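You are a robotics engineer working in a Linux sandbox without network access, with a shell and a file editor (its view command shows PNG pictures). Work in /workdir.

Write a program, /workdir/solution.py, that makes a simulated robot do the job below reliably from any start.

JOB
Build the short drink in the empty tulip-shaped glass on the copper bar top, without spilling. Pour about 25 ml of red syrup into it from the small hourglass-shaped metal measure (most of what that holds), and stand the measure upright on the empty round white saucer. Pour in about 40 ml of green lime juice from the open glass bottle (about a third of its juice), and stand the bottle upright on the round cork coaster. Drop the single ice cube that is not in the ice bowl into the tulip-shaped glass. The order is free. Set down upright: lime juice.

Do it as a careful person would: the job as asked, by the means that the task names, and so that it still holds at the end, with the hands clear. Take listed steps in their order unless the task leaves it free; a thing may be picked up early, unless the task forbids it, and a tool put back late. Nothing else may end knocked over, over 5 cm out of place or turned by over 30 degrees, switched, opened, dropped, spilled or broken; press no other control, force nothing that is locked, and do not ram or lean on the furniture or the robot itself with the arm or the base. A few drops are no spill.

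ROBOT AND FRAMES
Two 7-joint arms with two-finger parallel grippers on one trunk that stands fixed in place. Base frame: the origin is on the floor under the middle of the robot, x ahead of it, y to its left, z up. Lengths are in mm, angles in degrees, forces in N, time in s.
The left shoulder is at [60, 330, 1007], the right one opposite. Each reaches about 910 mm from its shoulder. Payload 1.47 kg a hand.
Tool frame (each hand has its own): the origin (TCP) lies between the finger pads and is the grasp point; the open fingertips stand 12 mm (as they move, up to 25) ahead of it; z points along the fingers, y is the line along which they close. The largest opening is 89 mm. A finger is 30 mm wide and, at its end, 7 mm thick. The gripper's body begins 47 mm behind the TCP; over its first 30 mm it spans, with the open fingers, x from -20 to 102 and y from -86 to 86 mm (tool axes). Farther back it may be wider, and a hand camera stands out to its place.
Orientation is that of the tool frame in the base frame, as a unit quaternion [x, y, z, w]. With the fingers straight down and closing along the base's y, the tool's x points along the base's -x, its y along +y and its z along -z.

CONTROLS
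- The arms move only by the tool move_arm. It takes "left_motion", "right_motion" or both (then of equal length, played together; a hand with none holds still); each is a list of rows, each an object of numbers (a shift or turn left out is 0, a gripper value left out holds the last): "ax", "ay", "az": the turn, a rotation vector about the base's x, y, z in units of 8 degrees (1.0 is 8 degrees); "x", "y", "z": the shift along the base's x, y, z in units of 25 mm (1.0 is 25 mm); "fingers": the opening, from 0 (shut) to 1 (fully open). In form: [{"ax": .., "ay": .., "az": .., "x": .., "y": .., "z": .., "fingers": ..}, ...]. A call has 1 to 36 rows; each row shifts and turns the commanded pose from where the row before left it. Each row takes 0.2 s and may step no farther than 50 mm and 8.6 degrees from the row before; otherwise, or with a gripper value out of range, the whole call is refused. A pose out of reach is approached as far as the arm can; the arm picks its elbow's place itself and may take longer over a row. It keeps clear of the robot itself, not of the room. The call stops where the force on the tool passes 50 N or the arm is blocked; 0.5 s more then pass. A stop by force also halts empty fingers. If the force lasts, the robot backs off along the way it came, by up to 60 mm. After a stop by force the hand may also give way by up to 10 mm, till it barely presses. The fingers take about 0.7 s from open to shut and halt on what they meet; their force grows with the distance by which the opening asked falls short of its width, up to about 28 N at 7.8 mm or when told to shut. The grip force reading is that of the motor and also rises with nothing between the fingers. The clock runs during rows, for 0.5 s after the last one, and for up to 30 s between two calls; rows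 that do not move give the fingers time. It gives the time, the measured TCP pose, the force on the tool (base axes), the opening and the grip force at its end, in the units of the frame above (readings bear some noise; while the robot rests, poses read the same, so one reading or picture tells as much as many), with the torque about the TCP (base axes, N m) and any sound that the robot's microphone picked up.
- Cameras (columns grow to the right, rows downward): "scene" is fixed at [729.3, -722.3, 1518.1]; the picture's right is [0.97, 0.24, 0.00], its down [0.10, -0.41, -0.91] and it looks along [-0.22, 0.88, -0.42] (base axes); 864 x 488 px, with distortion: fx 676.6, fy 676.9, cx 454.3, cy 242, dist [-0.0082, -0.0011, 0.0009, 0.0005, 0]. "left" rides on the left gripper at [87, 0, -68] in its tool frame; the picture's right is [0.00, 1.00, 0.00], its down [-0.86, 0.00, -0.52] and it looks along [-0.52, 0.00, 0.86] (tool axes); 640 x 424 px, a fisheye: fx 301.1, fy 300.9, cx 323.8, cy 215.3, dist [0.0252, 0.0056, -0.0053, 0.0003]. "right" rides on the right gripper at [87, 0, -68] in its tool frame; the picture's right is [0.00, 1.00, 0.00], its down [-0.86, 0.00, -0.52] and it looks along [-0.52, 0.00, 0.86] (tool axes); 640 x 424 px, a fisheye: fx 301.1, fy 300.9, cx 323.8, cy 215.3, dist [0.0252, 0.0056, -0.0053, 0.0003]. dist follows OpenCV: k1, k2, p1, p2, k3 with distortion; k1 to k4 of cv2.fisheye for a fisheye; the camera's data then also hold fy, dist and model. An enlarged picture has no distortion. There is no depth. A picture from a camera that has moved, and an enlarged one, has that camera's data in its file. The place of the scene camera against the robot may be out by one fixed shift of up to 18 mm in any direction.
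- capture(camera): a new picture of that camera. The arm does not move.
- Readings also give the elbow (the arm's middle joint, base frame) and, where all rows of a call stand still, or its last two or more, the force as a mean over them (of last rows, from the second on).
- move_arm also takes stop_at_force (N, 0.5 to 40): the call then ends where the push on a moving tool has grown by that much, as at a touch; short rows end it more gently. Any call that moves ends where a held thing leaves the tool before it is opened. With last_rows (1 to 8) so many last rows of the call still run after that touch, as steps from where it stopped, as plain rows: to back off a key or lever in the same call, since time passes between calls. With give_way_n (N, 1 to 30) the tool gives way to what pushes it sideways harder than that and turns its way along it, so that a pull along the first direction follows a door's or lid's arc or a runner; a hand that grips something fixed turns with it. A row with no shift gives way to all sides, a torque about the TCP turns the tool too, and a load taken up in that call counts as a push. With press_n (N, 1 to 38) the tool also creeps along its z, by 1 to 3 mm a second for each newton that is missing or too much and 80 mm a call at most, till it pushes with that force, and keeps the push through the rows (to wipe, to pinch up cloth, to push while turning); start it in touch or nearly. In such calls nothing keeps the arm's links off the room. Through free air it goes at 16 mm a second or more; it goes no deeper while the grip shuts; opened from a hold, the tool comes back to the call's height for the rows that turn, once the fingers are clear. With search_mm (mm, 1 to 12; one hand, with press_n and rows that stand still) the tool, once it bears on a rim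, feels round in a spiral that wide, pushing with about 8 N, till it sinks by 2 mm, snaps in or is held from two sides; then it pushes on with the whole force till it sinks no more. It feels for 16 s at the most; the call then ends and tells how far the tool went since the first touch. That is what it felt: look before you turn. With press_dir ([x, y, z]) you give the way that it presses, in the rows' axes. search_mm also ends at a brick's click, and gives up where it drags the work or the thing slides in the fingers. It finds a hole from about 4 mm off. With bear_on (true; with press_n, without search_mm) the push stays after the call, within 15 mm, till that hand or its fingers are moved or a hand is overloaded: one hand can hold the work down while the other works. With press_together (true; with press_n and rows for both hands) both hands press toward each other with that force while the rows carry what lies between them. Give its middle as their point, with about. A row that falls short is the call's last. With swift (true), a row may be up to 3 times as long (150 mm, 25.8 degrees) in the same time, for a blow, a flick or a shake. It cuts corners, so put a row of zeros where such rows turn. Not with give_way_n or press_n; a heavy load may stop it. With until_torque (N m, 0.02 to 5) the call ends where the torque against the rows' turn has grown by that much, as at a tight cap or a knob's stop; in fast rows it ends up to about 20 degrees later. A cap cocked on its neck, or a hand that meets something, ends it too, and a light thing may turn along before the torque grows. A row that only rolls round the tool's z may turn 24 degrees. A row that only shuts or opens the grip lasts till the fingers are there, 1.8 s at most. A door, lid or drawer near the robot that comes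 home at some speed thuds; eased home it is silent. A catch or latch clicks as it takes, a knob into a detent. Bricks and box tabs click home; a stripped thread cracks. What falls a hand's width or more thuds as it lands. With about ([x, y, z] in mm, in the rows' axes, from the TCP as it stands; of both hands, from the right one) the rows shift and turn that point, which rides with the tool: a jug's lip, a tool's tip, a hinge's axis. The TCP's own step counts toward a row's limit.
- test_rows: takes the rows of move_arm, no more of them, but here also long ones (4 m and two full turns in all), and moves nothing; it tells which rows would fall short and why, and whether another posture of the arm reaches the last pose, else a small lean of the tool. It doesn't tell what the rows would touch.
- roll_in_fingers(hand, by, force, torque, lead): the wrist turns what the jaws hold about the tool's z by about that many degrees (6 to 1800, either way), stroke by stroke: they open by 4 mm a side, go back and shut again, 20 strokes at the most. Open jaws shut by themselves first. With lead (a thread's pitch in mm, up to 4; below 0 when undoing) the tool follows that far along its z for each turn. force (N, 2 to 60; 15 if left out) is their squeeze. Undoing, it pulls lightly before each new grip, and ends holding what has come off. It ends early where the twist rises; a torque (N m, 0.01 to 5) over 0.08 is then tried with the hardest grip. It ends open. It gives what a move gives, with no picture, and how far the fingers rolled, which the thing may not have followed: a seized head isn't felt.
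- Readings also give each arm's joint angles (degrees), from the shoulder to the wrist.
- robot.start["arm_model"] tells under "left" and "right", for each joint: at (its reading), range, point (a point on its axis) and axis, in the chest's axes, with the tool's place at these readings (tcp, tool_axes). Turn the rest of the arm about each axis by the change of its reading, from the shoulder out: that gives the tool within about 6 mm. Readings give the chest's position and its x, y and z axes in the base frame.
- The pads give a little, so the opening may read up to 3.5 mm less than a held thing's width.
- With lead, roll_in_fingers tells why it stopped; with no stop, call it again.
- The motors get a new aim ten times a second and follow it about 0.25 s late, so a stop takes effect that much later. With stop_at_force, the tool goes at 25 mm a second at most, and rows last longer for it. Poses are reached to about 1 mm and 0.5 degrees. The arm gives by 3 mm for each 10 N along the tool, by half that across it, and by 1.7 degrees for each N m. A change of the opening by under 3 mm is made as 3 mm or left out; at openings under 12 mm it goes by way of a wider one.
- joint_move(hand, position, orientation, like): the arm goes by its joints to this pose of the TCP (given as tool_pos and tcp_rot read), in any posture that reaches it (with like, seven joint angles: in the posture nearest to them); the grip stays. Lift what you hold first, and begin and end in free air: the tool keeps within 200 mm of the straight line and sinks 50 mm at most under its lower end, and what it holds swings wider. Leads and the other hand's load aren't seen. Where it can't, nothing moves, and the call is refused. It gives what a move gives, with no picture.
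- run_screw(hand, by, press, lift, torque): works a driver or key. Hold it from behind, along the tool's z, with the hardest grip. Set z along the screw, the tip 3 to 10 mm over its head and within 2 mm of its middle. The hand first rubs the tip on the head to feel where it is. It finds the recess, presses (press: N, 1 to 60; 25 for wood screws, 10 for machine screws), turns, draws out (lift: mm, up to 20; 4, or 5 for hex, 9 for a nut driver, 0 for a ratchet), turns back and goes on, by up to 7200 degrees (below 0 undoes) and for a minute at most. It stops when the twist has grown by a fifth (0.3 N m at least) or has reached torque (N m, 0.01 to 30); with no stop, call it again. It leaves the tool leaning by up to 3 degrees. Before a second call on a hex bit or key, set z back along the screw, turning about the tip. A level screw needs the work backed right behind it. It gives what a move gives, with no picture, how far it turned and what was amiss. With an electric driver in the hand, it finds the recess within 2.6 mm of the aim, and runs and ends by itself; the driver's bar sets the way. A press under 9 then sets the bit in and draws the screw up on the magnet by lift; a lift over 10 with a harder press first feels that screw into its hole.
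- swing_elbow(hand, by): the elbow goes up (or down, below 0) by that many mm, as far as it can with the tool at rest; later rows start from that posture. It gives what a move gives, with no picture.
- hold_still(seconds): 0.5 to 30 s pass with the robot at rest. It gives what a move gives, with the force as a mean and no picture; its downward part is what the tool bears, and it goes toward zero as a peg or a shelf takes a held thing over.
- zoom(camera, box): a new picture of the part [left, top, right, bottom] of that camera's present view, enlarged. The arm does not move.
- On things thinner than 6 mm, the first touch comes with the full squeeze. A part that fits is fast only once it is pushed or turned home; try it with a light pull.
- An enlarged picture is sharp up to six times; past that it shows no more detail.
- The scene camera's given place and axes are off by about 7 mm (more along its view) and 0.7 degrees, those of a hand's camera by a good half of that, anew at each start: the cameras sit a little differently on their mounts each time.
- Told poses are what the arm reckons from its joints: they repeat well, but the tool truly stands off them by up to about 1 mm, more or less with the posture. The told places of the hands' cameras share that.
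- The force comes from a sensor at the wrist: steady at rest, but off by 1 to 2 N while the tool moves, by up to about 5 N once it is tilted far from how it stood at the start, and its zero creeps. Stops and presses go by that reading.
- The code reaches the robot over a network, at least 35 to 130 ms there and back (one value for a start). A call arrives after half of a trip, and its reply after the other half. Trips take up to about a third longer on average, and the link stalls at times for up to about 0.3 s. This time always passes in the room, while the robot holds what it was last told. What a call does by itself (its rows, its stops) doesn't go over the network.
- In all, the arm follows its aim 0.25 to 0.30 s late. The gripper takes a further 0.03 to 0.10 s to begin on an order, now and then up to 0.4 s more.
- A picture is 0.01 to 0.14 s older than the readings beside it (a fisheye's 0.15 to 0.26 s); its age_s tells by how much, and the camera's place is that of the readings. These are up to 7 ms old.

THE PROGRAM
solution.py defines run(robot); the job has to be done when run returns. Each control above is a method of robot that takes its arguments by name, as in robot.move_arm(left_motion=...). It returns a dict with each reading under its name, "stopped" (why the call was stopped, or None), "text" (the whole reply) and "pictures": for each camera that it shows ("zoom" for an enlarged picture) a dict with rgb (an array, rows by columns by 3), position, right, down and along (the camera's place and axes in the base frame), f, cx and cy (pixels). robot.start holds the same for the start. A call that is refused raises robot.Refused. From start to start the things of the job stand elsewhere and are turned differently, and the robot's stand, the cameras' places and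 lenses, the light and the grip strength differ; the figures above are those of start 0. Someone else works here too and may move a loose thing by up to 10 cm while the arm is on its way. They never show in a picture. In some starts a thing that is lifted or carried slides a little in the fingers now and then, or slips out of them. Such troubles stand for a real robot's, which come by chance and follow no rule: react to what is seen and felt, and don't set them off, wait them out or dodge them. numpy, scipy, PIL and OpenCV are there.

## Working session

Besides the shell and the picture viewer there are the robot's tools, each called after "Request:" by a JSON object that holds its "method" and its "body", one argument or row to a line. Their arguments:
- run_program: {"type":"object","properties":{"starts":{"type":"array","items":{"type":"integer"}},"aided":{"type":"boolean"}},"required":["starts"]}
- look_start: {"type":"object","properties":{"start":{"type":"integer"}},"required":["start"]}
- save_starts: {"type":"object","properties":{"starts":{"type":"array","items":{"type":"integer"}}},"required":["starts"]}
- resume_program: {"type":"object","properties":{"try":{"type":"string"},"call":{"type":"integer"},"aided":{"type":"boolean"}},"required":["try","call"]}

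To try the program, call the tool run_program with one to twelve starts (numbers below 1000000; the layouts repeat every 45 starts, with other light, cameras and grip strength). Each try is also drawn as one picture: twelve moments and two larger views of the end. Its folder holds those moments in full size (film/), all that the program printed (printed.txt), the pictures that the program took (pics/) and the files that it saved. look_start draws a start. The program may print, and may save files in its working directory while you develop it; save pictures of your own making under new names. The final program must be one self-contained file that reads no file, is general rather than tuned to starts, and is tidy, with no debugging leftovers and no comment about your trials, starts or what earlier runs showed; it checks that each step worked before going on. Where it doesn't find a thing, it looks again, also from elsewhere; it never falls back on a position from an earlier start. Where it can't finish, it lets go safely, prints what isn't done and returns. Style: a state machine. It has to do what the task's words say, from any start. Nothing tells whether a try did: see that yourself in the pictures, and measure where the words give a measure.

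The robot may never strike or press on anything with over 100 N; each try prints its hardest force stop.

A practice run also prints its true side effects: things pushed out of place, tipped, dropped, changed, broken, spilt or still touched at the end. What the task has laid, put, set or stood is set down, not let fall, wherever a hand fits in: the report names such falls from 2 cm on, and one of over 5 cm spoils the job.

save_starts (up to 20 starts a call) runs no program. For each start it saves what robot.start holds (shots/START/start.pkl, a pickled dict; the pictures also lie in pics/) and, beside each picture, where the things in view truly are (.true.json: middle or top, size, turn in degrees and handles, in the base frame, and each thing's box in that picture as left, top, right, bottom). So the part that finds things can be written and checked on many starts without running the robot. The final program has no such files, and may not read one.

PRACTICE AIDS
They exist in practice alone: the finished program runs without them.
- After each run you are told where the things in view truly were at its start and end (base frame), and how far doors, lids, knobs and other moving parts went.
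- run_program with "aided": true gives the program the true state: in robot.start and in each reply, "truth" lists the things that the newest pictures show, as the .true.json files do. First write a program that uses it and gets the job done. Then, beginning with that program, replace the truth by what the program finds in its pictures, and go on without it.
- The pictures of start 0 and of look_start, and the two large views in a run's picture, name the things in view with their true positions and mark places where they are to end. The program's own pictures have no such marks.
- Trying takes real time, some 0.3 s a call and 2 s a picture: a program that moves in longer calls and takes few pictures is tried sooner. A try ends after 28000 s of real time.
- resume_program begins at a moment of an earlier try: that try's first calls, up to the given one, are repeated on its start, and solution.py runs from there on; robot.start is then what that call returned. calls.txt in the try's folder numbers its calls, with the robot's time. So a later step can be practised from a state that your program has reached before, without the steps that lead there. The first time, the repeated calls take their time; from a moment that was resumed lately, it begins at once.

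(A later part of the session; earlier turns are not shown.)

```bash
cd /workdir; cat parts/a_head.py parts/b_things.py parts/c_arm.py; cat /tmp/ed.py; cat dev/build.py
```

```text
"""Builds a short drink: syrup from the measure, lime juice from the bottle, one ice cube.

The hand cameras survey the bar top, a sampling planner picks the arm, the grasp and the way
for each step, and the free hand watches the level in the glass while the other one pours.
Lengths are in mm, volumes in ml, angles in degrees (joint angles in radians).
"""
import heapq
import itertools
from contextlib import suppress
from dataclasses import dataclass, replace
from enum import Enum, auto
from functools import cached_property

import cv2
import numpy as np
from scipy import ndimage, optimize
from scipy.spatial import cKDTree
from scipy.spatial.transform import Rotation

HANDS = ("left", "right")
OTHER = dict(zip(HANDS, HANDS[::-1]))
TABLE = 940.0                       # height of the bar top
TABLE_FRONT = 310.0                 # nothing of the bar lies nearer to the robot
TALLEST = 265.0                     # nothing on the bar top is taller
STAND_HEIGHT = 6.0                  # of the coaster, and of the well of the saucer
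UP = np.array([0.0, 0.0, 1.0])
MAX_OPENING = 89.0


class Trouble(Exception):
    """A step did not work out."""


class NoWay(Trouble):
    """No free way was found for an arm."""


# ---------------------------------------------------------------- geometry

def unit(v):
    return v / np.linalg.norm(v, axis=-1, keepdims=True)


def heading(yaw, pitch=0.0):
    """Unit vectors with this compass direction that point `pitch` below the level."""
    a, p = np.broadcast_arrays(np.radians(yaw), np.radians(pitch))
    return np.stack([np.cos(a) * np.cos(p), np.sin(a) * np.cos(p), -np.sin(p)], -1)


def bearing(v):
    return np.degrees(np.arctan2(v[..., 1], v[..., 0]))


def wrap(angle):
    return (angle + 180.0) % 360.0 - 180.0


def tool_axes(yaw, pitch):
    """Tool orientation: fingers along the heading, closing level, camera on top."""
    z, x = heading(yaw, pitch), heading(yaw, np.asarray(pitch) - 90.0)
    return np.stack([x, np.cross(z, x), z], -1)


def turn(rotvec):
    """Rotation matrices of rotation vectors given in degrees."""
    rotvec = np.asarray(rotvec, float)
    flat = Rotation.from_rotvec(rotvec.reshape(-1, 3), degrees=True).as_matrix()
    return flat.reshape(rotvec.shape + (3,))


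def turn_between(start, end):
    """Rotation vectors (degrees, base axes) that take one orientation to the other."""
    m = end @ np.swapaxes(start, -1, -2)
    return Rotation.from_matrix(m.reshape(-1, 3, 3)).as_rotvec(degrees=True).reshape(m.shape[:-1])


def apply(matrix, v):
    return (matrix @ v[..., None])[..., 0]


def as_balls(centres, radii):
    """A list of balls (x, y, z, radius)."""
    return np.concatenate([centres, np.broadcast_to(radii, centres.shape[:-1])[..., None]], -1).reshape(-1, 4)


def on_table(xy, height=0.0):
    xy = np.asarray(xy, float)
    return np.concatenate([xy, (np.zeros(xy.shape[:-1]) + TABLE + height)[..., None]], -1)


# ---------------------------------------------------------------- the things of the job

@dataclass(frozen=True)
class Shape:
    """A thing that is round about its upright axis; profiles are (height, radius) pairs."""
    outside: tuple
    inside: tuple = ()

    @property
    def height(self):
        return self.outside[-1][0]

    @property
    def radius(self):
        return max(r for _, r in self.outside)

    @property
    def rim(self):
        return self.outside[-1][1]

    def radius_at(self, z):
        return np.interp(z, *np.transpose(self.outside))

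    def bore_at(self, z):
        return np.interp(z, *np.transpose(self.inside))

    def _slices(self):
        edges = np.linspace(self.inside[0][0], self.height, 401)
        z = (edges[1:] + edges[:-1]) / 2
        return edges, z, self.bore_at(z), edges[1] - edges[0]

    def volume_at(self, level):
        edges, _, r, dz = self._slices()
        return np.interp(level, edges, np.r_[0, np.cumsum(np.pi * r * r * dz)]) / 1000

    def level_of(self, volume):
        edges = self._slices()[0]
        return np.interp(volume, self.volume_at(edges), edges)

    def holds(self, tilt):
        """What stays inside at this tilt."""
        _, z, r, dz = self._slices()
        slope = np.tan(np.radians(np.clip(tilt, 0.01, 89.99)))
        dry = np.clip((self.inside[-1][1] - (self.height - z) / slope) / r, -1, 1)
        return float(np.sum(r * r * (np.arccos(dry) - dry * np.sqrt(1 - dry * dry))) * dz / 1000)

    def tilt_for(self, volume):
        """The tilt at which this much stays inside."""
        tilts = np.arange(90.0, -0.1, -0.25)
        return float(np.interp(volume, [self.holds(t) for t in tilts], tilts))

    def skin(self, spacing, around):
        """Points on the outside, from the middle of the foot, with the axis as z."""
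        z = np.linspace(0, self.height, int(np.ceil(self.height / spacing)) + 1)[:, None, None]
        rings = self.radius_at(z) * heading(np.arange(around) * 360.0 / around) + z * UP
        return np.r_[np.zeros((1, 3)), rings.reshape(-1, 3)]

    def ring(self, z):
        """Points round the outside at this height."""
        return self.radius_at(z) * heading(np.arange(0, 360, 45.0)) + z * UP

    def lines(self, eye):
        """Points and directions of the lines that it shows to an eye: its rim, its foot and its two sides."""
        points, directions = [], []
        for z, radius in (self.outside[-1], self.outside[0]):
            angles = np.linspace(0, 360, int(2.5 * radius), endpoint=False)
            points.append(radius * heading(angles) + z * UP)
            directions.append(heading(angles + 90.0))
        z = np.arange(2.0, self.height - 1.0, 3.0)
        radius, slope = self.radius_at(z), self.radius_at(z + 0.5) - self.radius_at(z - 0.5)
        cosine = (radius + slope * (eye[2] - z)) / np.hypot(*eye[:2])
        z, radius, slope, cosine = (values[np.abs(cosine) < 0.9, None] for values in (z, radius, slope, cosine))
        for side in (-1, 1):
            out = heading(bearing(eye) + side * np.degrees(np.arccos(cosine[:, 0])))
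            points.append(radius * out + z * UP)
            directions.append(slope * out + UP)
        return np.concatenate(points), np.concatenate(directions)

    @cached_property
    def _distances(self):
        out, z = np.meshgrid(np.arange(200.0), np.arange(300.0), indexing="ij")
        free = (z > self.height) | (out > self.radius_at(z))
        cavity = (z > self.inside[0][0]) & (out < self.bore_at(z) - 0.5) if self.inside else False
        return [ndimage.distance_transform_edt(mask).astype(np.float32) for mask in (free, free | cavity)]

    def distance(self, foot, points, hollow=False):
        """How far points are from this thing, as a solid or as a vessel, with its foot at that place."""
        out = np.hypot(points[..., 0] - foot[0], points[..., 1] - foot[1])
        return self._distances[hollow][np.minimum(out + 0.5, 199).astype(np.int32),
                                       np.clip(points[..., 2] - foot[2] + 0.5, 0, 299).astype(np.int32)]


class Cube(Shape):
    """A cube, which counts as round where only the room that it takes matters."""

    def lines(self, eye):
        half, steps = self.height / 2, np.linspace(-0.8, 0.8, 12)[:, None]
        points, directions = [], []
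        for a, b in itertools.combinations(np.r_[np.eye(3), -np.eye(3)], 2):
            if a @ b == 0 and max((eye - half * UP) @ a, (eye - half * UP) @ b) > half:
                points.append(half * (UP + a + b + steps * np.cross(a, b)))
                directions.append(np.tile(np.cross(a, b), (len(steps), 1)))
        return np.concatenate(points), np.concatenate(directions)


SHAPES = {
    "glass": Shape(((0, 23), (6, 24), (12, 30), (22, 34), (40, 31.5), (68, 25), (86, 27), (110, 35)),
                   ((9.5, 20), (14, 28), (22, 32), (40, 29.5), (68, 23), (86, 25), (110, 33.3))),
    "measure": Shape(((0, 19.5), (31, 9), (34, 9), (88, 22)), ((35, 8.2), (88, 21.2))),
    "bottle": Shape(((0, 35.5), (79, 35.5), (148, 22.5), (155, 25), (169, 25)),
                    ((5, 33.3), (79, 33.3), (148, 20.3), (155, 22), (169, 22))),
    "cube": Cube(((0, 17), (25, 17))),
    "coaster": Shape(((0, 50), (6, 50))),
    "saucer": Shape(((0, 35), (20, 75)), ((6, 31), (20, 72))),
}


@dataclass(frozen=True)
class Grip:
    """A way to hold a thing. Pairs are ranges that the planner draws from."""
    lowest: tuple       # height on the thing of the lower edge of the pads
    pitch: tuple        # how far the fingers point below the level
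    ahead: tuple        # how far the thing's axis lies ahead of the TCP
    opening: tuple      # of the fingers on their way in
    width: float        # of the thing between the pads
    cost: float         # of choosing it
    suits: bool = True  # whether the thing's task can be done in this hold, or it can only be moved


@dataclass(frozen=True)
class Pour:
    """What is poured from a vessel, and how."""
    amount: float
    slack: float        # by which it may fall short
    most_tilt: float
    pause_tilt: float   # at which it is held while the drink is gauged
    sides: dict         # ways that it may be tipped, from the heading of the fingers, with their costs
    lip_path: tuple     # (tilt, how far the lip is then short of the middle of the glass) pairs


@dataclass(frozen=True)
class Task:
    """Where a thing is to go, and how it can be held."""
    stand: str
    stand_heights: tuple    # range for the height of its foot, over that of the stand, when it is let go
    stand_slack: float      # how far from the middle of the stand it may be put
    sag: float              # room kept under it, in case it sinks in the fingers
    grips: tuple


POURS = {
    "measure": Pour(25.0, 6.0, 62.0, 0.0, {0.0: 0.0, -20.0: 0.7, 20.0: 0.7, -50.0: 5.0, 50.0: 5.0},
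                    ((0, 0), (25, -3), (40, 0), (62, 8))),
    "bottle": Pour(40.0, 3.5, 94.0, 79.0, {-90.0: 0.0, 90.0: 0.0}, ((0, 10), (90, 10))),
}
TASKS = {
    "cube": Task("glass", (88.0, 112.0), 0.0, 0.0, (
        Grip((8, 8), (45, 90), (10, 14), (46, 64), 26.0, 0.0),)),
    "measure": Task("saucer", (6.0, 6.0), 4.0, 0.0, (
        Grip((18.5, 18.5), (22, 32), (5, 12), (40, 66), 27.0, 0.0),             # by the waist
        Grip((18.5, 18.5), (32, 40), (5, 12), (40, 66), 27.0, 3.0),             # steeper, where it may come to lean
        Grip((64, 66), (8, 70), (7, 13), (58, 72), 43.0, 10.0),                 # by the rim
        Grip((66, 66), (60, 90), (6, 12), (58, 72), 43.0, 11.0, False))),
    "bottle": Task("coaster", (6.0, 6.0), 8.0, 30.0, (
        Grip((38, 48), (9, 25), (4, 9), (89, 89), 71.0, 0.0),                   # by the body
        Grip((132, 132), (0, 90), (4, 11), (66, 80), 50.0, 1.0, False))),       # by the neck
}
# ---------------------------------------------------------------- the arms and the room they need

def fingertip(opening):
    """How far the fingertips stand ahead of the TCP."""
    return np.interp(opening, [22, 44, 71, 89], [25, 24, 19, 12])


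def hand_balls(opening):
    """Centres (tool frame) and radii of balls that cover the hand at these openings."""
    half, tip = np.asarray(opening, float) / 2, fingertip(opening)
    out, back = np.interp(opening, [0, 44, 89], [46, 64, 78]), np.interp(opening, [0, 44, 89], [-44, -51, -70])
    balls = [(94, 0, -83, 20), (60, 0, -106, 12), (0, 0, -160, 44), (-42, 0, -94, 17), (-42, 0, -108, 17)]
    for side in (-1, 1):
        balls += [(x, side * (half + y), tip - z, r) for x in (-9, 9) for y, z, r in ((5, 5, 6), (7, 21, 8))]
        balls += [(0, side * (half + 13), tip - 45, 14), (0, side * (half + 12 + out) / 2, (tip - 45 + back) / 2, 13),
                  (0, side * out, back, 11), (0, side * 22, -90, 31), (0, side * 14, -125, 36)]
        balls += [(x, side * y, z, 15) for x in (-10, 10) for y, z in ((13, -61), (39, -56))]
    centres = np.stack([np.stack(np.broadcast_arrays(x, y, z, half)[:3], -1) for x, y, z, _ in balls], -2)
    return centres.astype(float), np.array([ball[3] for ball in balls], float)


class Arm:
    """Kinematics of one arm, for many postures at once."""

    TURN_LENGTH = 200.0     # mm of error that a radian of error counts for
    # Balls that cover the links of the right arm: joint, place from it in the zero posture, radius.
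    LINKS = np.array([
        (1, 0, 62, 10, 70), (1, 0, 66, 100, 66), (1, 0, 0, 150, 54), (1, 0, 0, 205, 54),
        (2, 8, 4, -42, 55), (2, 52, 24, 0, 55),
        (3, 0, -30, 0, 54), (3, 0, -73, 0, 55), (3, -40, -72, 45, 55), (3, -76, -70, 84, 56), (3, -78, -8, 90, 56),
        (3, -78, 0, 142, 53), (3, -78, 0, 190, 52),
        (4, 0, -10, -112, 52), (4, 0, -46, -72, 48), (4, 0, -50, -30, 47), (4, 0, -48, 6, 48),
        (5, 0, 14, 0, 48), (5, -40, 10, 2, 48), (5, -76, 0, 4, 48), (5, -76, 0, 50, 45)])
    UPPER, OUTER = slice(0, 4), slice(12, 26)       # the balls of the upper arm, and from the wrist to the hand

    def __init__(self, model, chest, rng):
        self.rng = rng
        self.low, self.high = np.radians(model["range"]).T
        self.high[5] = min(self.high[5], np.radians(155.0))     # short of folding the hand onto the forearm
        self._take_as_zero(np.array(model["point"]) + chest, unit(np.array(model["axis"])), np.array(model["tcp"]) + chest,
                           Rotation.from_matrix(np.array(model["tool_axes"]).T).as_matrix())
        self._take_as_zero(*self.forward(-np.radians(model["at"])))
        self.shoulder = self.points[0]
        self.link_places = self.LINKS[:, 1:4] * [1.0, -np.sign(self.shoulder[1]), 1.0]      # the left arm is its mirror image
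        self.seeds, keys = map(np.concatenate, zip(*(self._draw_seeds(10000) for _ in range(15))))
        self.seed_index = cKDTree(keys)

    def _draw_seeds(self, count):
        """Postures over the bar top to start a search from, and the keys of their poses."""
        seeds = self.rng.uniform(self.low + 0.2, self.high - 0.2, (count, 7))
        points, _, _, tool = self.forward(seeds)
        usable = (points[:, 3, 2] > self.shoulder[2] - 20) & (points[:, 6, 2] > TABLE) & (points[:, 6, 0] > 50)
        return seeds[usable], self._pose_key(points[usable, 6], tool[usable])

    def _take_as_zero(self, points, axes, tcp, tool):
        self.points, self.axes, self.tcp, self.tool = points, axes, tcp, tool
        self.cross = np.cross(np.eye(3), axes[:, None])

    @staticmethod
    def _pose_key(flange, tool):
        return np.c_[flange - 97.0 * tool[:, :, 2], 150.0 * tool[:, :, 2], 60.0 * tool[:, :, 0]]

    def frames(self, q):
        """The point on each joint, and the orientation of the link behind it."""
        angle = q[..., None, None]
        rots = np.eye(3) + np.sin(angle) * self.cross + (1 - np.cos(angle)) * (self.cross @ self.cross)
        points = np.empty(q.shape + (3,))
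        points[..., 0, :] = self.points[0]
        for i in range(1, 7):
            points[..., i, :] = points[..., i - 1, :] + rots[..., i - 1, :, :] @ (self.points[i] - self.points[i - 1])
            rots[..., i, :, :] = rots[..., i - 1, :, :] @ rots[..., i, :, :]
        return points, rots

    def _tool_pose(self, points, rots):
        return points[..., 6, :] + rots[..., 6, :, :] @ (self.tcp - self.points[6]), rots[..., 6, :, :] @ self.tool

    def forward(self, q):
        """Joint points, joint axes, tool place and tool orientation."""
        points, rots = self.frames(q)
        return (points, apply(rots, self.axes), *self._tool_pose(points, rots))

    def step(self, q, place, rot, damping):
        """The least joint step toward a tool pose, and the error before it."""
        points, axes, tcp, tool = self.forward(q)
        twist = np.cross(np.swapaxes(tool, -1, -2), np.swapaxes(rot, -1, -2)).sum(-2) / 2
        sine = np.linalg.norm(twist, axis=-1, keepdims=True)
        angle = np.arctan2(sine, ((tool * rot).sum((-1, -2))[..., None] - 1) / 2)
        error = np.concatenate([place - tcp, self.TURN_LENGTH * twist * angle / np.maximum(sine, 1e-9)], -1)
        jac = np.concatenate([np.cross(axes, tcp[..., None, :] - points), self.TURN_LENGTH * axes], -1)
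        gram = np.swapaxes(jac, -1, -2) @ jac + damping ** 2 * np.eye(6)
        return (jac @ np.linalg.solve(gram, error[..., None]))[..., 0], np.linalg.norm(error, axis=-1)

    def swung(self, q, by):
        """The postures with the elbow swung a little, by so many degrees of joint travel, the tool at rest."""
        points, axes, tcp, _ = self.forward(q)
        jac = np.concatenate([np.cross(axes, tcp[..., None, :] - points), self.TURN_LENGTH * axes], -1)
        return q + np.radians(by) * np.linalg.svd(jac)[0][..., 6]

    @staticmethod
    def cramp(q):
        """A cost for postures that joint moves are loath to take: far folded, the upper arm plumb or far askew."""
        lean, fold = np.degrees(q[..., 1]), np.degrees(q[..., 3])
        askew = np.hypot(lean * np.sin(q[..., 0]), np.minimum(lean * np.cos(q[..., 0]), 0))
        return np.maximum([fold - 150.0, 10.0 - np.abs(lean), askew - 38.0], 0).sum(0) / 4.0

    def solve(self, place, rot, q=None):
        """Postures for tool poses, near q or else drawn by chance, and which of them are good."""
        if q is None:
            near = self.seed_index.query(self._pose_key(place - 150.0 * rot[:, :, 2], rot), k=12)[1]
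            q = self.seeds[near[np.arange(len(near)), self.rng.integers(0, 12, len(near))]]
        for damping in [40.0] * 4 + [12.0] * 4 + [3.0] * 5:
            dq, error = self.step(q, place, rot, damping)
            dq *= np.minimum(1, 0.6 / np.maximum(np.abs(dq).max(-1, keepdims=True), 1e-9))
            q = np.clip(q + dq, self.low + 0.15, self.high - 0.15)
        return q, error < 0.5

    def follow(self, q, places, rots):
        """The postures along tool paths, and the strain of each: 1 at a limit or a singular spot."""
        postures, strain = [], np.zeros(len(q))
        for i in range(places.shape[1]):
            before, errors = q, []
            for damping in (6.0, 3.0, 2.0):
                dq, error = self.step(q, places[:, i], rots[:, i], damping)
                q = q + np.clip(dq, -0.6, 0.6)
                errors.append(error)
            haste = np.abs(q - before).max(-1) * self.TURN_LENGTH / (errors[0] + 3.0)
            play = np.minimum(q - self.low, self.high - q).min(-1)
            strain = np.max([strain, haste / 6.0, errors[-1] / 3.0, np.exp((0.1 - play) / 0.15)], 0)
            postures.append(q)
        return np.stack(postures, 1), strain

    def body(self, q, opening):
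        """Centres of the balls that cover the links and the hand, their radii, and the tool pose."""
        points, rots = self.frames(q)
        tcp, tool = self._tool_pose(points, rots)
        joint = self.LINKS[:, 0]
        links = points[..., joint, :] + apply(rots[..., joint, :, :], self.link_places)
        hand, radii = hand_balls(opening)
        centres = np.concatenate([links, tcp[..., None, :] + hand @ np.swapaxes(tool, -1, -2)], -2)
        return centres, np.r_[self.LINKS[:, 4], radii], tcp, tool

    def outline(self, q):
        """Fewer, larger balls (x, y, z, radius) that cover the arm in these postures."""
        centres, radii, tcp, tool = self.body(q, MAX_OPENING)
        count = len(self.LINKS) + 3
        centres = np.concatenate([centres[..., :count, :], (tcp - 45 * tool[..., 2])[..., None, :]], -2)
        sizes = np.broadcast_to(np.r_[radii[:count], 85.0], centres.shape[:-1])
        return np.concatenate([centres, sizes[..., None]], -1)


@dataclass(frozen=True)
class Room:
    """What stands in the way of an arm."""
    field: np.ndarray           # distances to the clutter, on a grid
    things: dict                # the things of the job: where their feet are
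    cube_yaw: float = 0.0
    other: np.ndarray = None    # the outline of the other arm

    CELL, FAR = 4.0, 110.0
    LOW, HIGH = np.array([200.0, -800.0, TABLE]), np.array([1120.0, 820.0, TABLE + 340])
    GRID = [np.arange(low, high, 4.0, dtype=np.float32) for low, high in zip(LOW, HIGH)]

    @classmethod
    def field_of(cls, heights):
        """Distances to a height map that is laid on the grid."""
        field = np.full([len(axis) for axis in cls.GRID], cls.FAR, np.float32)
        for top in np.arange(10.0, heights.max() + 10, 10.0):
            aside = cv2.distanceTransform((heights <= top - 10).astype(np.uint8), cv2.DIST_L2, 5) * cls.CELL
            above = np.maximum(cls.GRID[2] - TABLE - top, 0).astype(np.float32)
            np.minimum(field, np.sqrt(np.minimum(aside, cls.FAR)[..., None] ** 2 + above ** 2), out=field)
        return field

    def without(self, *names):
        return replace(self, things={name: foot for name, foot in self.things.items() if name not in names})

    def eased(self, by):
        """The room with so much less margin on the clutter that stands close by the things of the job."""
        x, y, z = np.meshgrid(*self.GRID, indexing="ij", sparse=True)
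        near = np.any([(x - a) ** 2 + (y - b) ** 2 + (z - c) ** 2 < 160.0 ** 2 for a, b, c in self.things.values()], 0)
        return replace(self, field=self.field + np.float32(by) * (near & (self.field > 0)))

    def distance(self, points):
        nearest = np.full(points.shape[:-1], self.FAR, np.float32)
        low = (points[..., 2] < TABLE + 300) & (points[..., 0] > self.LOW[0])
        points = points[low].astype(np.float32)
        index = np.clip(((points - self.LOW) / self.CELL + 0.5).astype(np.int32), 0, np.array(self.field.shape) - 1)
        found = self.field[tuple(index.T)]
        for name, foot in self.things.items():
            found = np.minimum(found, SHAPES[name].distance(foot, points))
        nearest[low] = found
        return nearest

    def spare(self, arm, q, opening, load=None):
        """The least spare room of each posture; `load` are held points in the tool frame."""
        centres, radii, tcp, tool = arm.body(q, opening)
        link = np.arange(len(radii)) < len(arm.LINKS)
        x, y, z = np.moveaxis(centres, -1, 0)
        clutter = self.distance(centres) - radii - np.where(link, 8.0, 4.0)
        table = np.hypot(np.maximum(TABLE_FRONT - x, 0), np.maximum(z - TABLE, 0)) - radii
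        post = np.minimum(np.minimum(np.hypot(x, y) - 70.0, z - 800.0), x + 165.0) - radii      # and the space behind
        x, y, z, outer = x[..., arm.OUTER], y[..., arm.OUTER], z[..., arm.OUTER], radii[arm.OUTER]
        stands = np.sqrt((x - 60.0) ** 2 + (np.abs(y) - 330.0) ** 2 + np.maximum(z - 1060.0, 0) ** 2) - 120.0 - outer
        fold = np.linalg.norm(centres[..., arm.OUTER, None, :] - centres[..., None, arm.UPPER, :], axis=-1)
        fold = (fold - radii[arm.UPPER]).min(-1) - outer - 8.0
        table = np.where(link, table - 8.0, 6.0 * (table - 2.0))
        spare = np.min([gaps.min(-1) for gaps in (clutter, table, post, stands, fold)], 0)
        if load is not None:
            spare = np.minimum(spare, self.distance(tcp[..., None, :] + load @ np.swapaxes(tool, -1, -2)).min(-1) - 3.0)
        if self.other is not None:
            mine, theirs = arm.outline(q), self.other.reshape(-1, 4)
            squared = (mine[..., :3] ** 2).sum(-1)[..., None] + (theirs[:, :3] ** 2).sum(-1) - 2 * mine[..., :3] @ theirs[:, :3].T
            apart = (np.sqrt(np.maximum(squared, 0)) - theirs[:, 3]).min(-1) - mine[..., 3]
            spare = np.minimum(spare, apart.min(-1) - 25.0)
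        return spare


def sub(f, a, b, n=1):
    p='/workdir/parts/'+f if '/' not in f else f
    s=open(p).read(); assert s.count(a)>=1, (f, a[:60]); assert n==0 or s.count(a)==n, (f, a[:60], s.count(a)); open(p,'w').write(s.replace(a,b))
def between(f, a, b, new):
    p='/workdir/parts/'+f if '/' not in f else f
    s=open(p).read(); i=s.index(a); j=len(s) if b is None else s.index(b,i); open(p,'w').write(s[:i]+new+s[j:])
import sys,glob
# usage: build.py [dev files...]  -> solution.py
parts=[p for p in sorted(glob.glob('parts/*.py'))]
skip=[a[1:] for a in sys.argv[1:] if a.startswith('-')]
src=''.join(open(p).read().rstrip('\n')+'\n\n\n' for p in parts if p.split('/')[1][0] not in skip).rstrip('\n')+'\n'
for f in sys.argv[1:]:
    if not f.startswith('-'): src+='\n\n'+open(f).read()
open('solution.py','w').write(src); compile(src,'solution.py','exec'); print(len(src.split('\n')),'lines')
```

```bash
cd /workdir; cat parts/d_plan.py
```

```text
# ---------------------------------------------------------------- planning

LIP_GAP = 9.0           # room kept between the rim of the glass and what is above it
HOVER = 25.0            # height over the support at which carrying starts and ends
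MOVE_COST, POUR_COST = 8.0, 2.0
SHARES = np.linspace(0, 1, 9)[:, None, None]


class Batch(dict):
    """Candidate plans: equally long arrays by name, with the posture "q" and the "cost" so far."""

    def __len__(self):
        return len(self["cost"])

    @classmethod
    def join(cls, batches):
        batches = [batch for batch in batches if len(batch)]
        if not batches:
            return cls(cost=np.zeros(0))
        return cls({name: np.concatenate([batch[name] for batch in batches]) for name in batches[0]})

    def take(self, index):
        return Batch({name: values[index] for name, values in self.items()})

    def best(self, count=1):
        return self.take(np.argsort(self["cost"])[:count])

    def draw(self, count, rng):
        """So many candidates drawn from these, the cheap ones more often."""
        weights = np.exp((self["cost"].min() - self["cost"]) / 1.5)
        return self.take(rng.choice(len(self), count, p=weights / weights.sum()))


def pose_path(keys, counts):
    """Tool paths through key poses (place, orientation), with so many steps from each to the next."""
    places, rots = [], []
    for (p0, r0), (p1, r1), count in zip(keys, keys[1:], counts):
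        s = np.linspace(0, 1, count + 1)[1:, None]
        places.append(p0[:, None] + s * (p1 - p0)[:, None])
        rots.append(turn(s * turn_between(r0, r1)[:, None]) @ r0[:, None])
    return np.concatenate(places, 1), np.concatenate(rots, 1)


def upright_pose(plans, foot, yaw):
    """The tool pose that has the held vessel upright with its foot there."""
    rot = tool_axes(yaw, plans["pitch"])
    return foot - apply(rot, plans["foot"]), rot


def held_points(plans, name, spacing=30.0):
    """Points on the held thing, and as far under it as it may sink, in the tool frame."""
    skin = SHAPES[name].skin(spacing, 8)
    return plans["foot"][:, None] + np.r_[skin, skin[:9] - TASKS[name].sag * UP] @ tool_axes(0.0, plans["pitch"])


def carry_keys(plans, name):
    """Key poses of a carry: the start, over the start, half way, over the end, the end."""
    feet, yaws = np.moveaxis(plans[name + "_feet"], 1, 0), plans[name + "_yaws"].T
    return [upright_pose(plans, foot, yaw) for foot, yaw in zip(feet, yaws)]


def pour_poses(plans, vessel, glass, tilts):
    """Tool poses that tip the vessel about its lip, which stays as low over the glass as it can."""
    shape = SHAPES[vessel]
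    upright = tool_axes(plans["pour_yaw"], plans["pitch"])
    toward = heading(plans["pour_yaw"] + plans["pour_side"])
    lip = plans["foot"] + apply(np.swapaxes(upright, 1, 2), shape.height * UP + shape.rim * toward)
    (hand, radii), skin = hand_balls(plans["width"]), held_points(plans, vessel, 14.0)
    points = np.concatenate([hand, skin], 1) - lip[:, None]
    radii = np.r_[radii, np.zeros(skin.shape[1])] + LIP_GAP
    grid = np.arange(0.0, 106.0, 7.0)

    def tipped(angles):
        return turn(np.asarray(angles)[:, None] * np.cross(UP, toward)[:, None]) @ upright[:, None]

    def short(angles):
        return np.interp(angles, *np.transpose(POURS[vessel].lip_path))[:, None] * toward[:, None]

    spots = points[:, None] @ np.swapaxes(tipped(grid), 2, 3) - short(grid)[:, :, None]
    beside = np.maximum(np.hypot(spots[..., 0], spots[..., 1]) - SHAPES["glass"].rim, 0)
    over = np.where(beside < radii, np.sqrt(np.maximum(radii ** 2 - beside ** 2, 0)) - spots[..., 2], 0).max(-1)
    over = np.maximum(over, -spots[..., hand.shape[1]:, 2].min(-1) - 30.0)
    over = np.maximum.accumulate(over[:, ::-1], 1)[:, ::-1]
    weights = np.array([np.interp(tilts, grid, row) for row in np.eye(len(grid))])
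    lips = glass + SHAPES["glass"].height * UP - short(tilts) + (over @ weights)[..., None] * UP
    rots = tipped(tilts)
    return lips - apply(rots, lip[:, None]), rots


class Planner:
    """Tries many ways to do a step with one arm and keeps those that get through."""

    def __init__(self, arm, room, effort=1.0, hint=None):
        self.arm, self.rng, self.room, self.effort, self.hint = arm, arm.rng, room, effort, hint

    def count(self, usual):
        return int(usual * self.effort)

    def choose(self, plans, name, drawn, scatter=0.0):
        """Records drawn choices; a third of the candidates stay near the choice of an earlier plan."""
        if self.hint is not None and name in self.hint:
            near = len(drawn) // 3
            noise = self.rng.normal(0, 1, drawn[:near].shape).T * np.linspace(0, 1, near)
            drawn[:near] = self.hint[name][0] + noise.T * scatter
        plans[name] = drawn
        return drawn

    def postures(self, plans, place, rot, room, q=None):
        """Gives each candidate a free posture for its tool pose, near q if given; drops those without one."""
        near = np.linalg.norm(place - 247.0 * rot[:, :, 2] - self.arm.shoulder, axis=1) < 730.0
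        plans = plans.take(near)
        if not len(plans):
            return plans
        seeds = None if q is None else np.tile(q, (len(plans), 1))
        plans["q"], found = self.arm.solve(place[near], rot[near], seeds)
        plans = plans.take(found)
        return plans.take(room.spare(self.arm, plans["q"], plans["opening"]) > 0)

    def trace(self, q, places, rots, opening, room, load):
        """The postures at the ends of tool paths, and the cost of each path: infinite if it is barred."""
        alive, q = np.arange(len(q)), q.copy()
        spare, strain = np.full(len(q), np.inf), np.zeros(len(q))
        for i in range(0, places.shape[1], 3):
            if not len(alive):
                break
            postures, effort = self.arm.follow(q[alive], places[alive, i:i + 3], rots[alive, i:i + 3])
            free = room.spare(self.arm, postures, opening[alive, None], None if load is None else load[alive, None])
            q[alive], strain[alive] = postures[:, -1], np.maximum(strain[alive], effort)
            spare[alive] = np.minimum(spare[alive], free.min(1))
            alive = alive[(spare[alive] > 0) & (strain[alive] < 1)]
        cost = np.full(len(q), np.inf)
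        cost[alive] = 3.0 * np.exp(-spare[alive] / 10.0) + 2.0 * strain[alive] ** 2
        return q, cost

    def along(self, plans, places, rots, opening, room, load=None, keep=None):
        """Moves the candidates along their tool paths; drops those that do not get through.

        With `keep`, so many of the best are tried again with the elbow a little off to either side.
        """
        q, cost = self.trace(plans["q"], places, rots, opening, room, load)
        kept = np.argsort(plans["cost"] + cost)[:np.isfinite(cost).sum()][:keep]
        if keep and len(kept):
            for by in (-3.0, 3.0):
                twin, again = self.trace(self.arm.swung(plans["q"][kept], by), places[kept], rots[kept], opening[kept],
                                         room, None if load is None else load[kept])
                drift = np.linalg.norm(twin - q[kept], axis=1)
                cost[kept] += np.where(np.isfinite(again), 3.0 * np.clip(drift - 0.1, 0, 0.6), 2.5)
        return Batch(plans, q=q, cost=plans["cost"] + cost).take(kept)

    def hand_gaps(self, plans, name, opening, yaw, way):
        """The least room that the hand leaves a thing, whose foot is at the origin, along straight ways."""
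        place, rot = upright_pose(plans, np.zeros(3), yaw)
        hand, radii = hand_balls(opening)
        spots = place[:, None] + hand @ np.swapaxes(rot, 1, 2) + way[..., None, :]
        return (SHAPES[name].distance(np.zeros(3), spots, hollow=name == "glass") - radii).min((0, 2)) - 3.0

    def hand_fits(self, place, rot, opening, room):
        """Which of these tool poses leave the hand room and are not plainly out of reach."""
        hand, radii = hand_balls(opening)
        fits = (room.distance(place[:, None] + hand @ np.swapaxes(rot, 1, 2)) - radii).min(1) > 4.0
        return fits & (np.linalg.norm(place - 247.0 * rot[:, :, 2] - self.arm.shoulder, axis=1) < 724.0)

    def grasps(self, name, for_task):
        """Ways to take hold of a thing and to lift it."""
        return Batch.join([self.grasps_with(name, grip) for grip in TASKS[name].grips if grip.suits or not for_task])

    def grasps_with(self, name, grip):
        count, foot, room = self.count(8000), self.room.things[name], self.room.without(name)
        lowest, pitch, ahead, opening, slope = (self.rng.uniform(*span, count) for span in
                                                (grip.lowest, grip.pitch, grip.ahead, grip.opening, (0, 90)))
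        up = tool_axes(0.0, pitch)[:, 2]
        height = lowest + np.minimum(15.0 / (up[:, 0] + 1e-6), (fingertip(grip.width) - ahead) / (1e-6 - up[:, 2]))
        yaw = bearing(foot - self.arm.shoulder) + self.rng.uniform(-1, 1, count) * (105.0 + 0.8 * pitch)
        if name == "cube":
            yaw = self.room.cube_yaw + 90.0 * np.round((yaw - self.room.cube_yaw) / 90.0)
            slope = np.maximum(slope, 50.0)
        plans = Batch(cost=(ahead - grip.ahead[0]) / 12.0 + grip.cost, pitch=pitch, opening=opening,
                      width=np.full(count, grip.width), foot=ahead[:, None] * UP - height[:, None] * up, grasp_yaw=yaw,
                      way_in=-(70.0 + 0.3 * slope)[:, None] * heading(yaw, slope))
        gap = self.hand_gaps(plans, name, opening, yaw, SHARES * plans["way_in"])
        plans["cost"] += 1.5 * np.exp(-gap / 3.0)
        plans = plans.take((gap > 0) & self.hand_fits(*upright_pose(plans, foot, yaw), opening, room))
        if not len(plans):
            return plans
        plans = plans.draw(min(self.count(2000), 10 * len(plans)), self.rng)
        plans = self.postures(plans, *upright_pose(plans, foot, plans["grasp_yaw"]), room)
        if not len(plans):
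            return plans
        plans["grasp_q"] = plans["q"]
        place, rot = upright_pose(plans, foot, plans["grasp_yaw"])
        path = pose_path([(place, rot), (place + plans["way_in"], rot)], [6])
        plans = self.along(plans, *path, plans["opening"], room, keep=600)
        plans["ready_q"], plans["q"] = plans["q"], plans["grasp_q"]
        plans["cost"] += self.arm.cramp(plans["ready_q"])
        return self.lifts(plans.take(self.arm.cramp(plans["ready_q"]) < 2.0), name)

    def approaches(self, plans, name, q):
        """Checks a planned grasp, and the lift after it, from the posture that the arm really has."""
        place, rot = upright_pose(plans, self.room.things[name], plans["grasp_yaw"])
        path = pose_path([(place + plans["way_in"], rot), (place, rot)], [6])
        plans = Batch(plans, q=np.tile(q, (len(plans), 1)), cost=np.zeros(len(plans)))
        return self.lifts(self.along(plans, *path, plans["opening"], self.room.without(name)), name)

    def lifts(self, plans, name):
        plans["at"], plans["yaw"] = np.tile(self.room.things[name] + HOVER * UP, (len(plans), 1)), plans["grasp_yaw"]
        place, rot = upright_pose(plans, plans["at"], plans["yaw"])
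        return self.along(plans, place[:, None], rot[:, None], plans["width"], self.room.without(name))

    def carry(self, plans, step, name, end, end_yaw):
        """Adds a way to carry the thing upright: up, across and down to the foot place `end`."""
        count, start, start_yaw = len(plans), plans["at"], plans["yaw"]
        level = self.choose(plans, step + "_level", self.rng.choice([0.0, 135.0, 195.0, 230.0], count), 15.0)
        pulls = self.choose(plans, step + "_pulls", self.rng.choice([0.0, 0.0, 0.0, 30.0, 70.0, 140.0], (count, 2)), 10.0)
        veers = self.choose(plans, step + "_veers", self.rng.normal(0, 25, (count, 2)), 8.0)
        ends = np.stack([start, end], 1)
        vias = ends + pulls[..., None] * heading(bearing(self.arm.shoulder - ends) + veers)
        vias[..., 2] = np.maximum(level + TABLE, ends[..., 2].max(1))[:, None]
        plans[step + "_feet"] = np.stack([start, vias[:, 0], vias.mean(1), vias[:, 1], end], 1)
        plans[step + "_yaws"] = start_yaw[:, None] + (end_yaw - start_yaw)[:, None] * [0.0, 0.0, 0.5, 1.0, 1.0]
        plans["at"], plans["yaw"] = end, end_yaw
        plans["cost"] += np.abs(pulls).sum(1) / 500.0 + np.abs(end_yaw - start_yaw) / 200.0 + level / 1000.0
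        return self.along(plans, *pose_path(carry_keys(plans, step), [6, 9, 9, 6]), plans["width"],
                          self.room.without(name), held_points(plans, name), keep=100)

    def pours(self, plans, name):
        """Adds ways to bring the held vessel to the glass, tip it and right it again."""
        if not len(plans):
            return plans
        count, glass = self.count(900), self.room.things["glass"]
        plans = plans.draw(count, self.rng)
        yaw = self.choose(plans, "pour_yaw", bearing(glass - self.arm.shoulder) + self.rng.uniform(-80, 80, count), 8.0)
        plans["pour_yaw"] = plans["yaw"] + wrap(yaw - plans["yaw"])
        sides = POURS[name].sides
        plans["cost"] += [sides[side] for side in self.choose(plans, "pour_side", self.rng.choice(list(sides), count))]
        place, rot = pour_poses(plans, name, glass, [0.0, POURS[name].most_tilt])
        plans["pour_at"] = place[:, 0] + apply(rot[:, 0], plans["foot"])
        plans = plans.take(self.hand_fits(place[:, 1], rot[:, 1], plans["width"], self.room.without(name, "glass")))
        if not len(plans):
            return plans
        return self.tips(self.carry(plans, "pour", name, plans["pour_at"], plans["pour_yaw"]), name)

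    def tips(self, plans, name):
        if not len(plans):
            return plans
        plans["pour_q"] = plans["q"]
        path = pour_poses(plans, name, self.room.things["glass"], np.linspace(0, POURS[name].most_tilt, 13)[1:])
        plans = self.along(plans, *path, plans["width"], self.room.without(name, "glass"), held_points(plans, name), keep=100)
        plans["q"] = plans["pour_q"]
        return plans

    def set_downs(self, plans, name, spot=None):
        """Adds ways to carry the thing to its stand, or else to a spot, and to draw the hand back there."""
        if not len(plans):
            return plans
        count, task = self.count(1500), TASKS[name]
        plans = plans.draw(count, self.rng)
        middle = self.room.things[task.stand] if spot is None else spot
        outward = bearing(middle - self.arm.shoulder)
        swing = self.rng.uniform(-1, 1, count) * self.rng.choice([12.0, 40.0, 110.0], count)
        yaw = plans["yaw"] + wrap(self.choose(plans, "stand_yaw", outward + swing, 6.0) - plans["yaw"])
        slope = np.clip(self.choose(plans, "out_slope", self.rng.uniform(0, 90, count), 8.0), 0, 90)
        short = self.choose(plans, "short", self.rng.choice([0.0, task.stand_slack], count)) * (spot is None)
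        height = self.rng.uniform(*task.stand_heights, count) * (spot is None)
        plans["stand_yaw"], plans["stand_at"] = yaw, middle - short[:, None] * heading(outward) + height[:, None] * UP
        if name == "cube" and spot is None:
            plans["way_out"], plans["release"] = np.tile(60.0 * UP, (count, 1)), plans["width"] + 8.0
            gap = self.hand_gaps(plans, task.stand, plans["release"], yaw, height[:, None] * UP + SHARES * plans["way_out"])
            plans["cost"] += (height - task.stand_heights[0]) / 8.0
        else:
            plans["way_out"], plans["release"] = -(70.0 + 0.3 * slope)[:, None] * heading(yaw, slope), plans["opening"]
            gap = self.hand_gaps(plans, name, plans["release"], yaw, SHARES * plans["way_out"])
        plans["cost"] += short / 5.0 + 1.5 * np.exp(-gap / 3.0)
        room = self.room.without(name, task.stand) if spot is None else self.room.without(name)
        plans = plans.take((gap > 0) & self.hand_fits(*upright_pose(plans, plans["stand_at"], yaw), plans["release"], room))
        if not len(plans):
            return plans
        over = plans["stand_at"].copy()
        top = middle[2] + SHAPES[task.stand].height * (spot is None)
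        over[:, 2] = np.maximum(over[:, 2] + HOVER, top + max(task.sag + 6.0, 16.0))
        plans = self.carry(plans, "stand", name, over, plans["stand_yaw"])
        if not len(plans):
            return plans
        place, rot = upright_pose(plans, plans["stand_at"], plans["stand_yaw"])
        path = pose_path([(place + HOVER * UP, rot), (place, rot), (place + plans["way_out"], rot)], [2, 4])
        return self.along(plans, *path, plans["release"], room, keep=40)


def parking_spots(room, count):
    """Free spots on the bar top, well apart, where a thing can be stood for a while."""
    places = np.array(list(room.things.values()))
    low, high = places.min(0), places.max(0)
    grid = on_table(np.stack(np.meshgrid(np.arange(low[0], min(high[0], 790.0), 10.0),
                                         np.arange(low[1] - 40.0, high[1] + 40.0, 10.0)), -1).reshape(-1, 2))
    fixed = room.without(*TASKS)
    free = np.min([fixed.distance(grid + height * UP) for height in (4.0, 18.0, 80.0)], 0)
    merit = np.minimum(fixed.distance(grid + 70.0 * UP), 105.0) - np.abs(grid[:, 0] - 560.0) / 10.0
    merit[free < 55.0] = -np.inf
    spots = []
    while len(spots) < count and np.isfinite(merit.max()):
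        spots.append(grid[np.argmax(merit)])
        merit[np.linalg.norm(grid - spots[-1], axis=1) < 90.0] = -np.inf
    return spots


@dataclass
class Move:
    """One hold of a thing: taken up, perhaps poured from, and let go at its stand or at a spot."""
    name: str
    pours: bool
    spot: np.ndarray = None
    hand: str = None
    plan: Batch = None


def plan_moves(arms, room, parked, to_pour, to_stand, effort=1.0, budget=120):
    """The cheapest series of moves that does what is left (lazy best-first search); None if there is none.

    The pours keep their order and the cube comes last: only the red of the syrup shows the level well.
    """
    spots, known, order = parking_spots(room, 6), {}, itertools.count()

    def work_out(move, places):
        options = []
        for hand in HANDS:
            planner = Planner(arms[hand], replace(room, things=places, other=parked[OTHER[hand]]), effort)
            key = (hand, move.name, move.pours, *(tuple(foot) for foot in places.values()))
            if key not in known:
                known[key] = planner.grasps(move.name, move.pours)
                known[key] = planner.pours(known[key], move.name) if move.pours else known[key]
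            plans = planner.set_downs(known[key], move.name, move.spot)
            if len(plans):
                options.append((plans["cost"].min(), hand, plans.best()))
        cost, move.hand, move.plan = min(options, default=(None, None, None))
        return cost

    def estimate(paid, pours, stands):
        return paid + 1.5 * (MOVE_COST * len(stands) + POUR_COST * len(pours))

    for name in to_stand:
        alone = room.without(*(other for other in TASKS if other != name))
        if not any(len(Planner(arms[hand], alone, effort).grasps(name, False)) for hand in HANDS):
            return None
    queue = [(0.0, next(order), 0.0, [], room.things, list(to_pour), set(to_stand))]
    while queue and len(known) < budget:
        _, _, paid, moves, places, pours, stands = heapq.heappop(queue)
        if moves and moves[-1].plan is None:
            move = moves[-1]
            cost = work_out(move, places)
            if cost is not None:
                places = {**places, move.name: move.plan["stand_at"][0]}
                pours = pours[move.pours:]
                stands = stands - {move.name} if move.spot is None else stands
                paid += cost + MOVE_COST - 4.0
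                heapq.heappush(queue, (estimate(paid, pours, stands), next(order), paid, moves, places, pours, stands))
            continue
        if not stands:
            return moves
        for name in (name for name in TASKS if name in stands):
            held = sum(move.name == name for move in moves)
            others = [foot for other, foot in places.items() if other != name]
            free = [spot for spot in spots if held < 2 and np.linalg.norm(spot - others, axis=1).min() > 110.0]
            due, waits = name in pours[:1], name in pours[1:] or (name == "cube" and pours)
            options = [] if waits else [(0.0, Move(name, due))]
            for rank, spot in enumerate(free):
                options += [(MOVE_COST + rank + (not pour), Move(name, pour, spot)) for pour in {False, due}]
            for extra, move in options:
                heapq.heappush(queue, (estimate(paid, pours, stands) + extra, next(order), paid,
                                       moves + [move], places, pours, stands))
    return None
```

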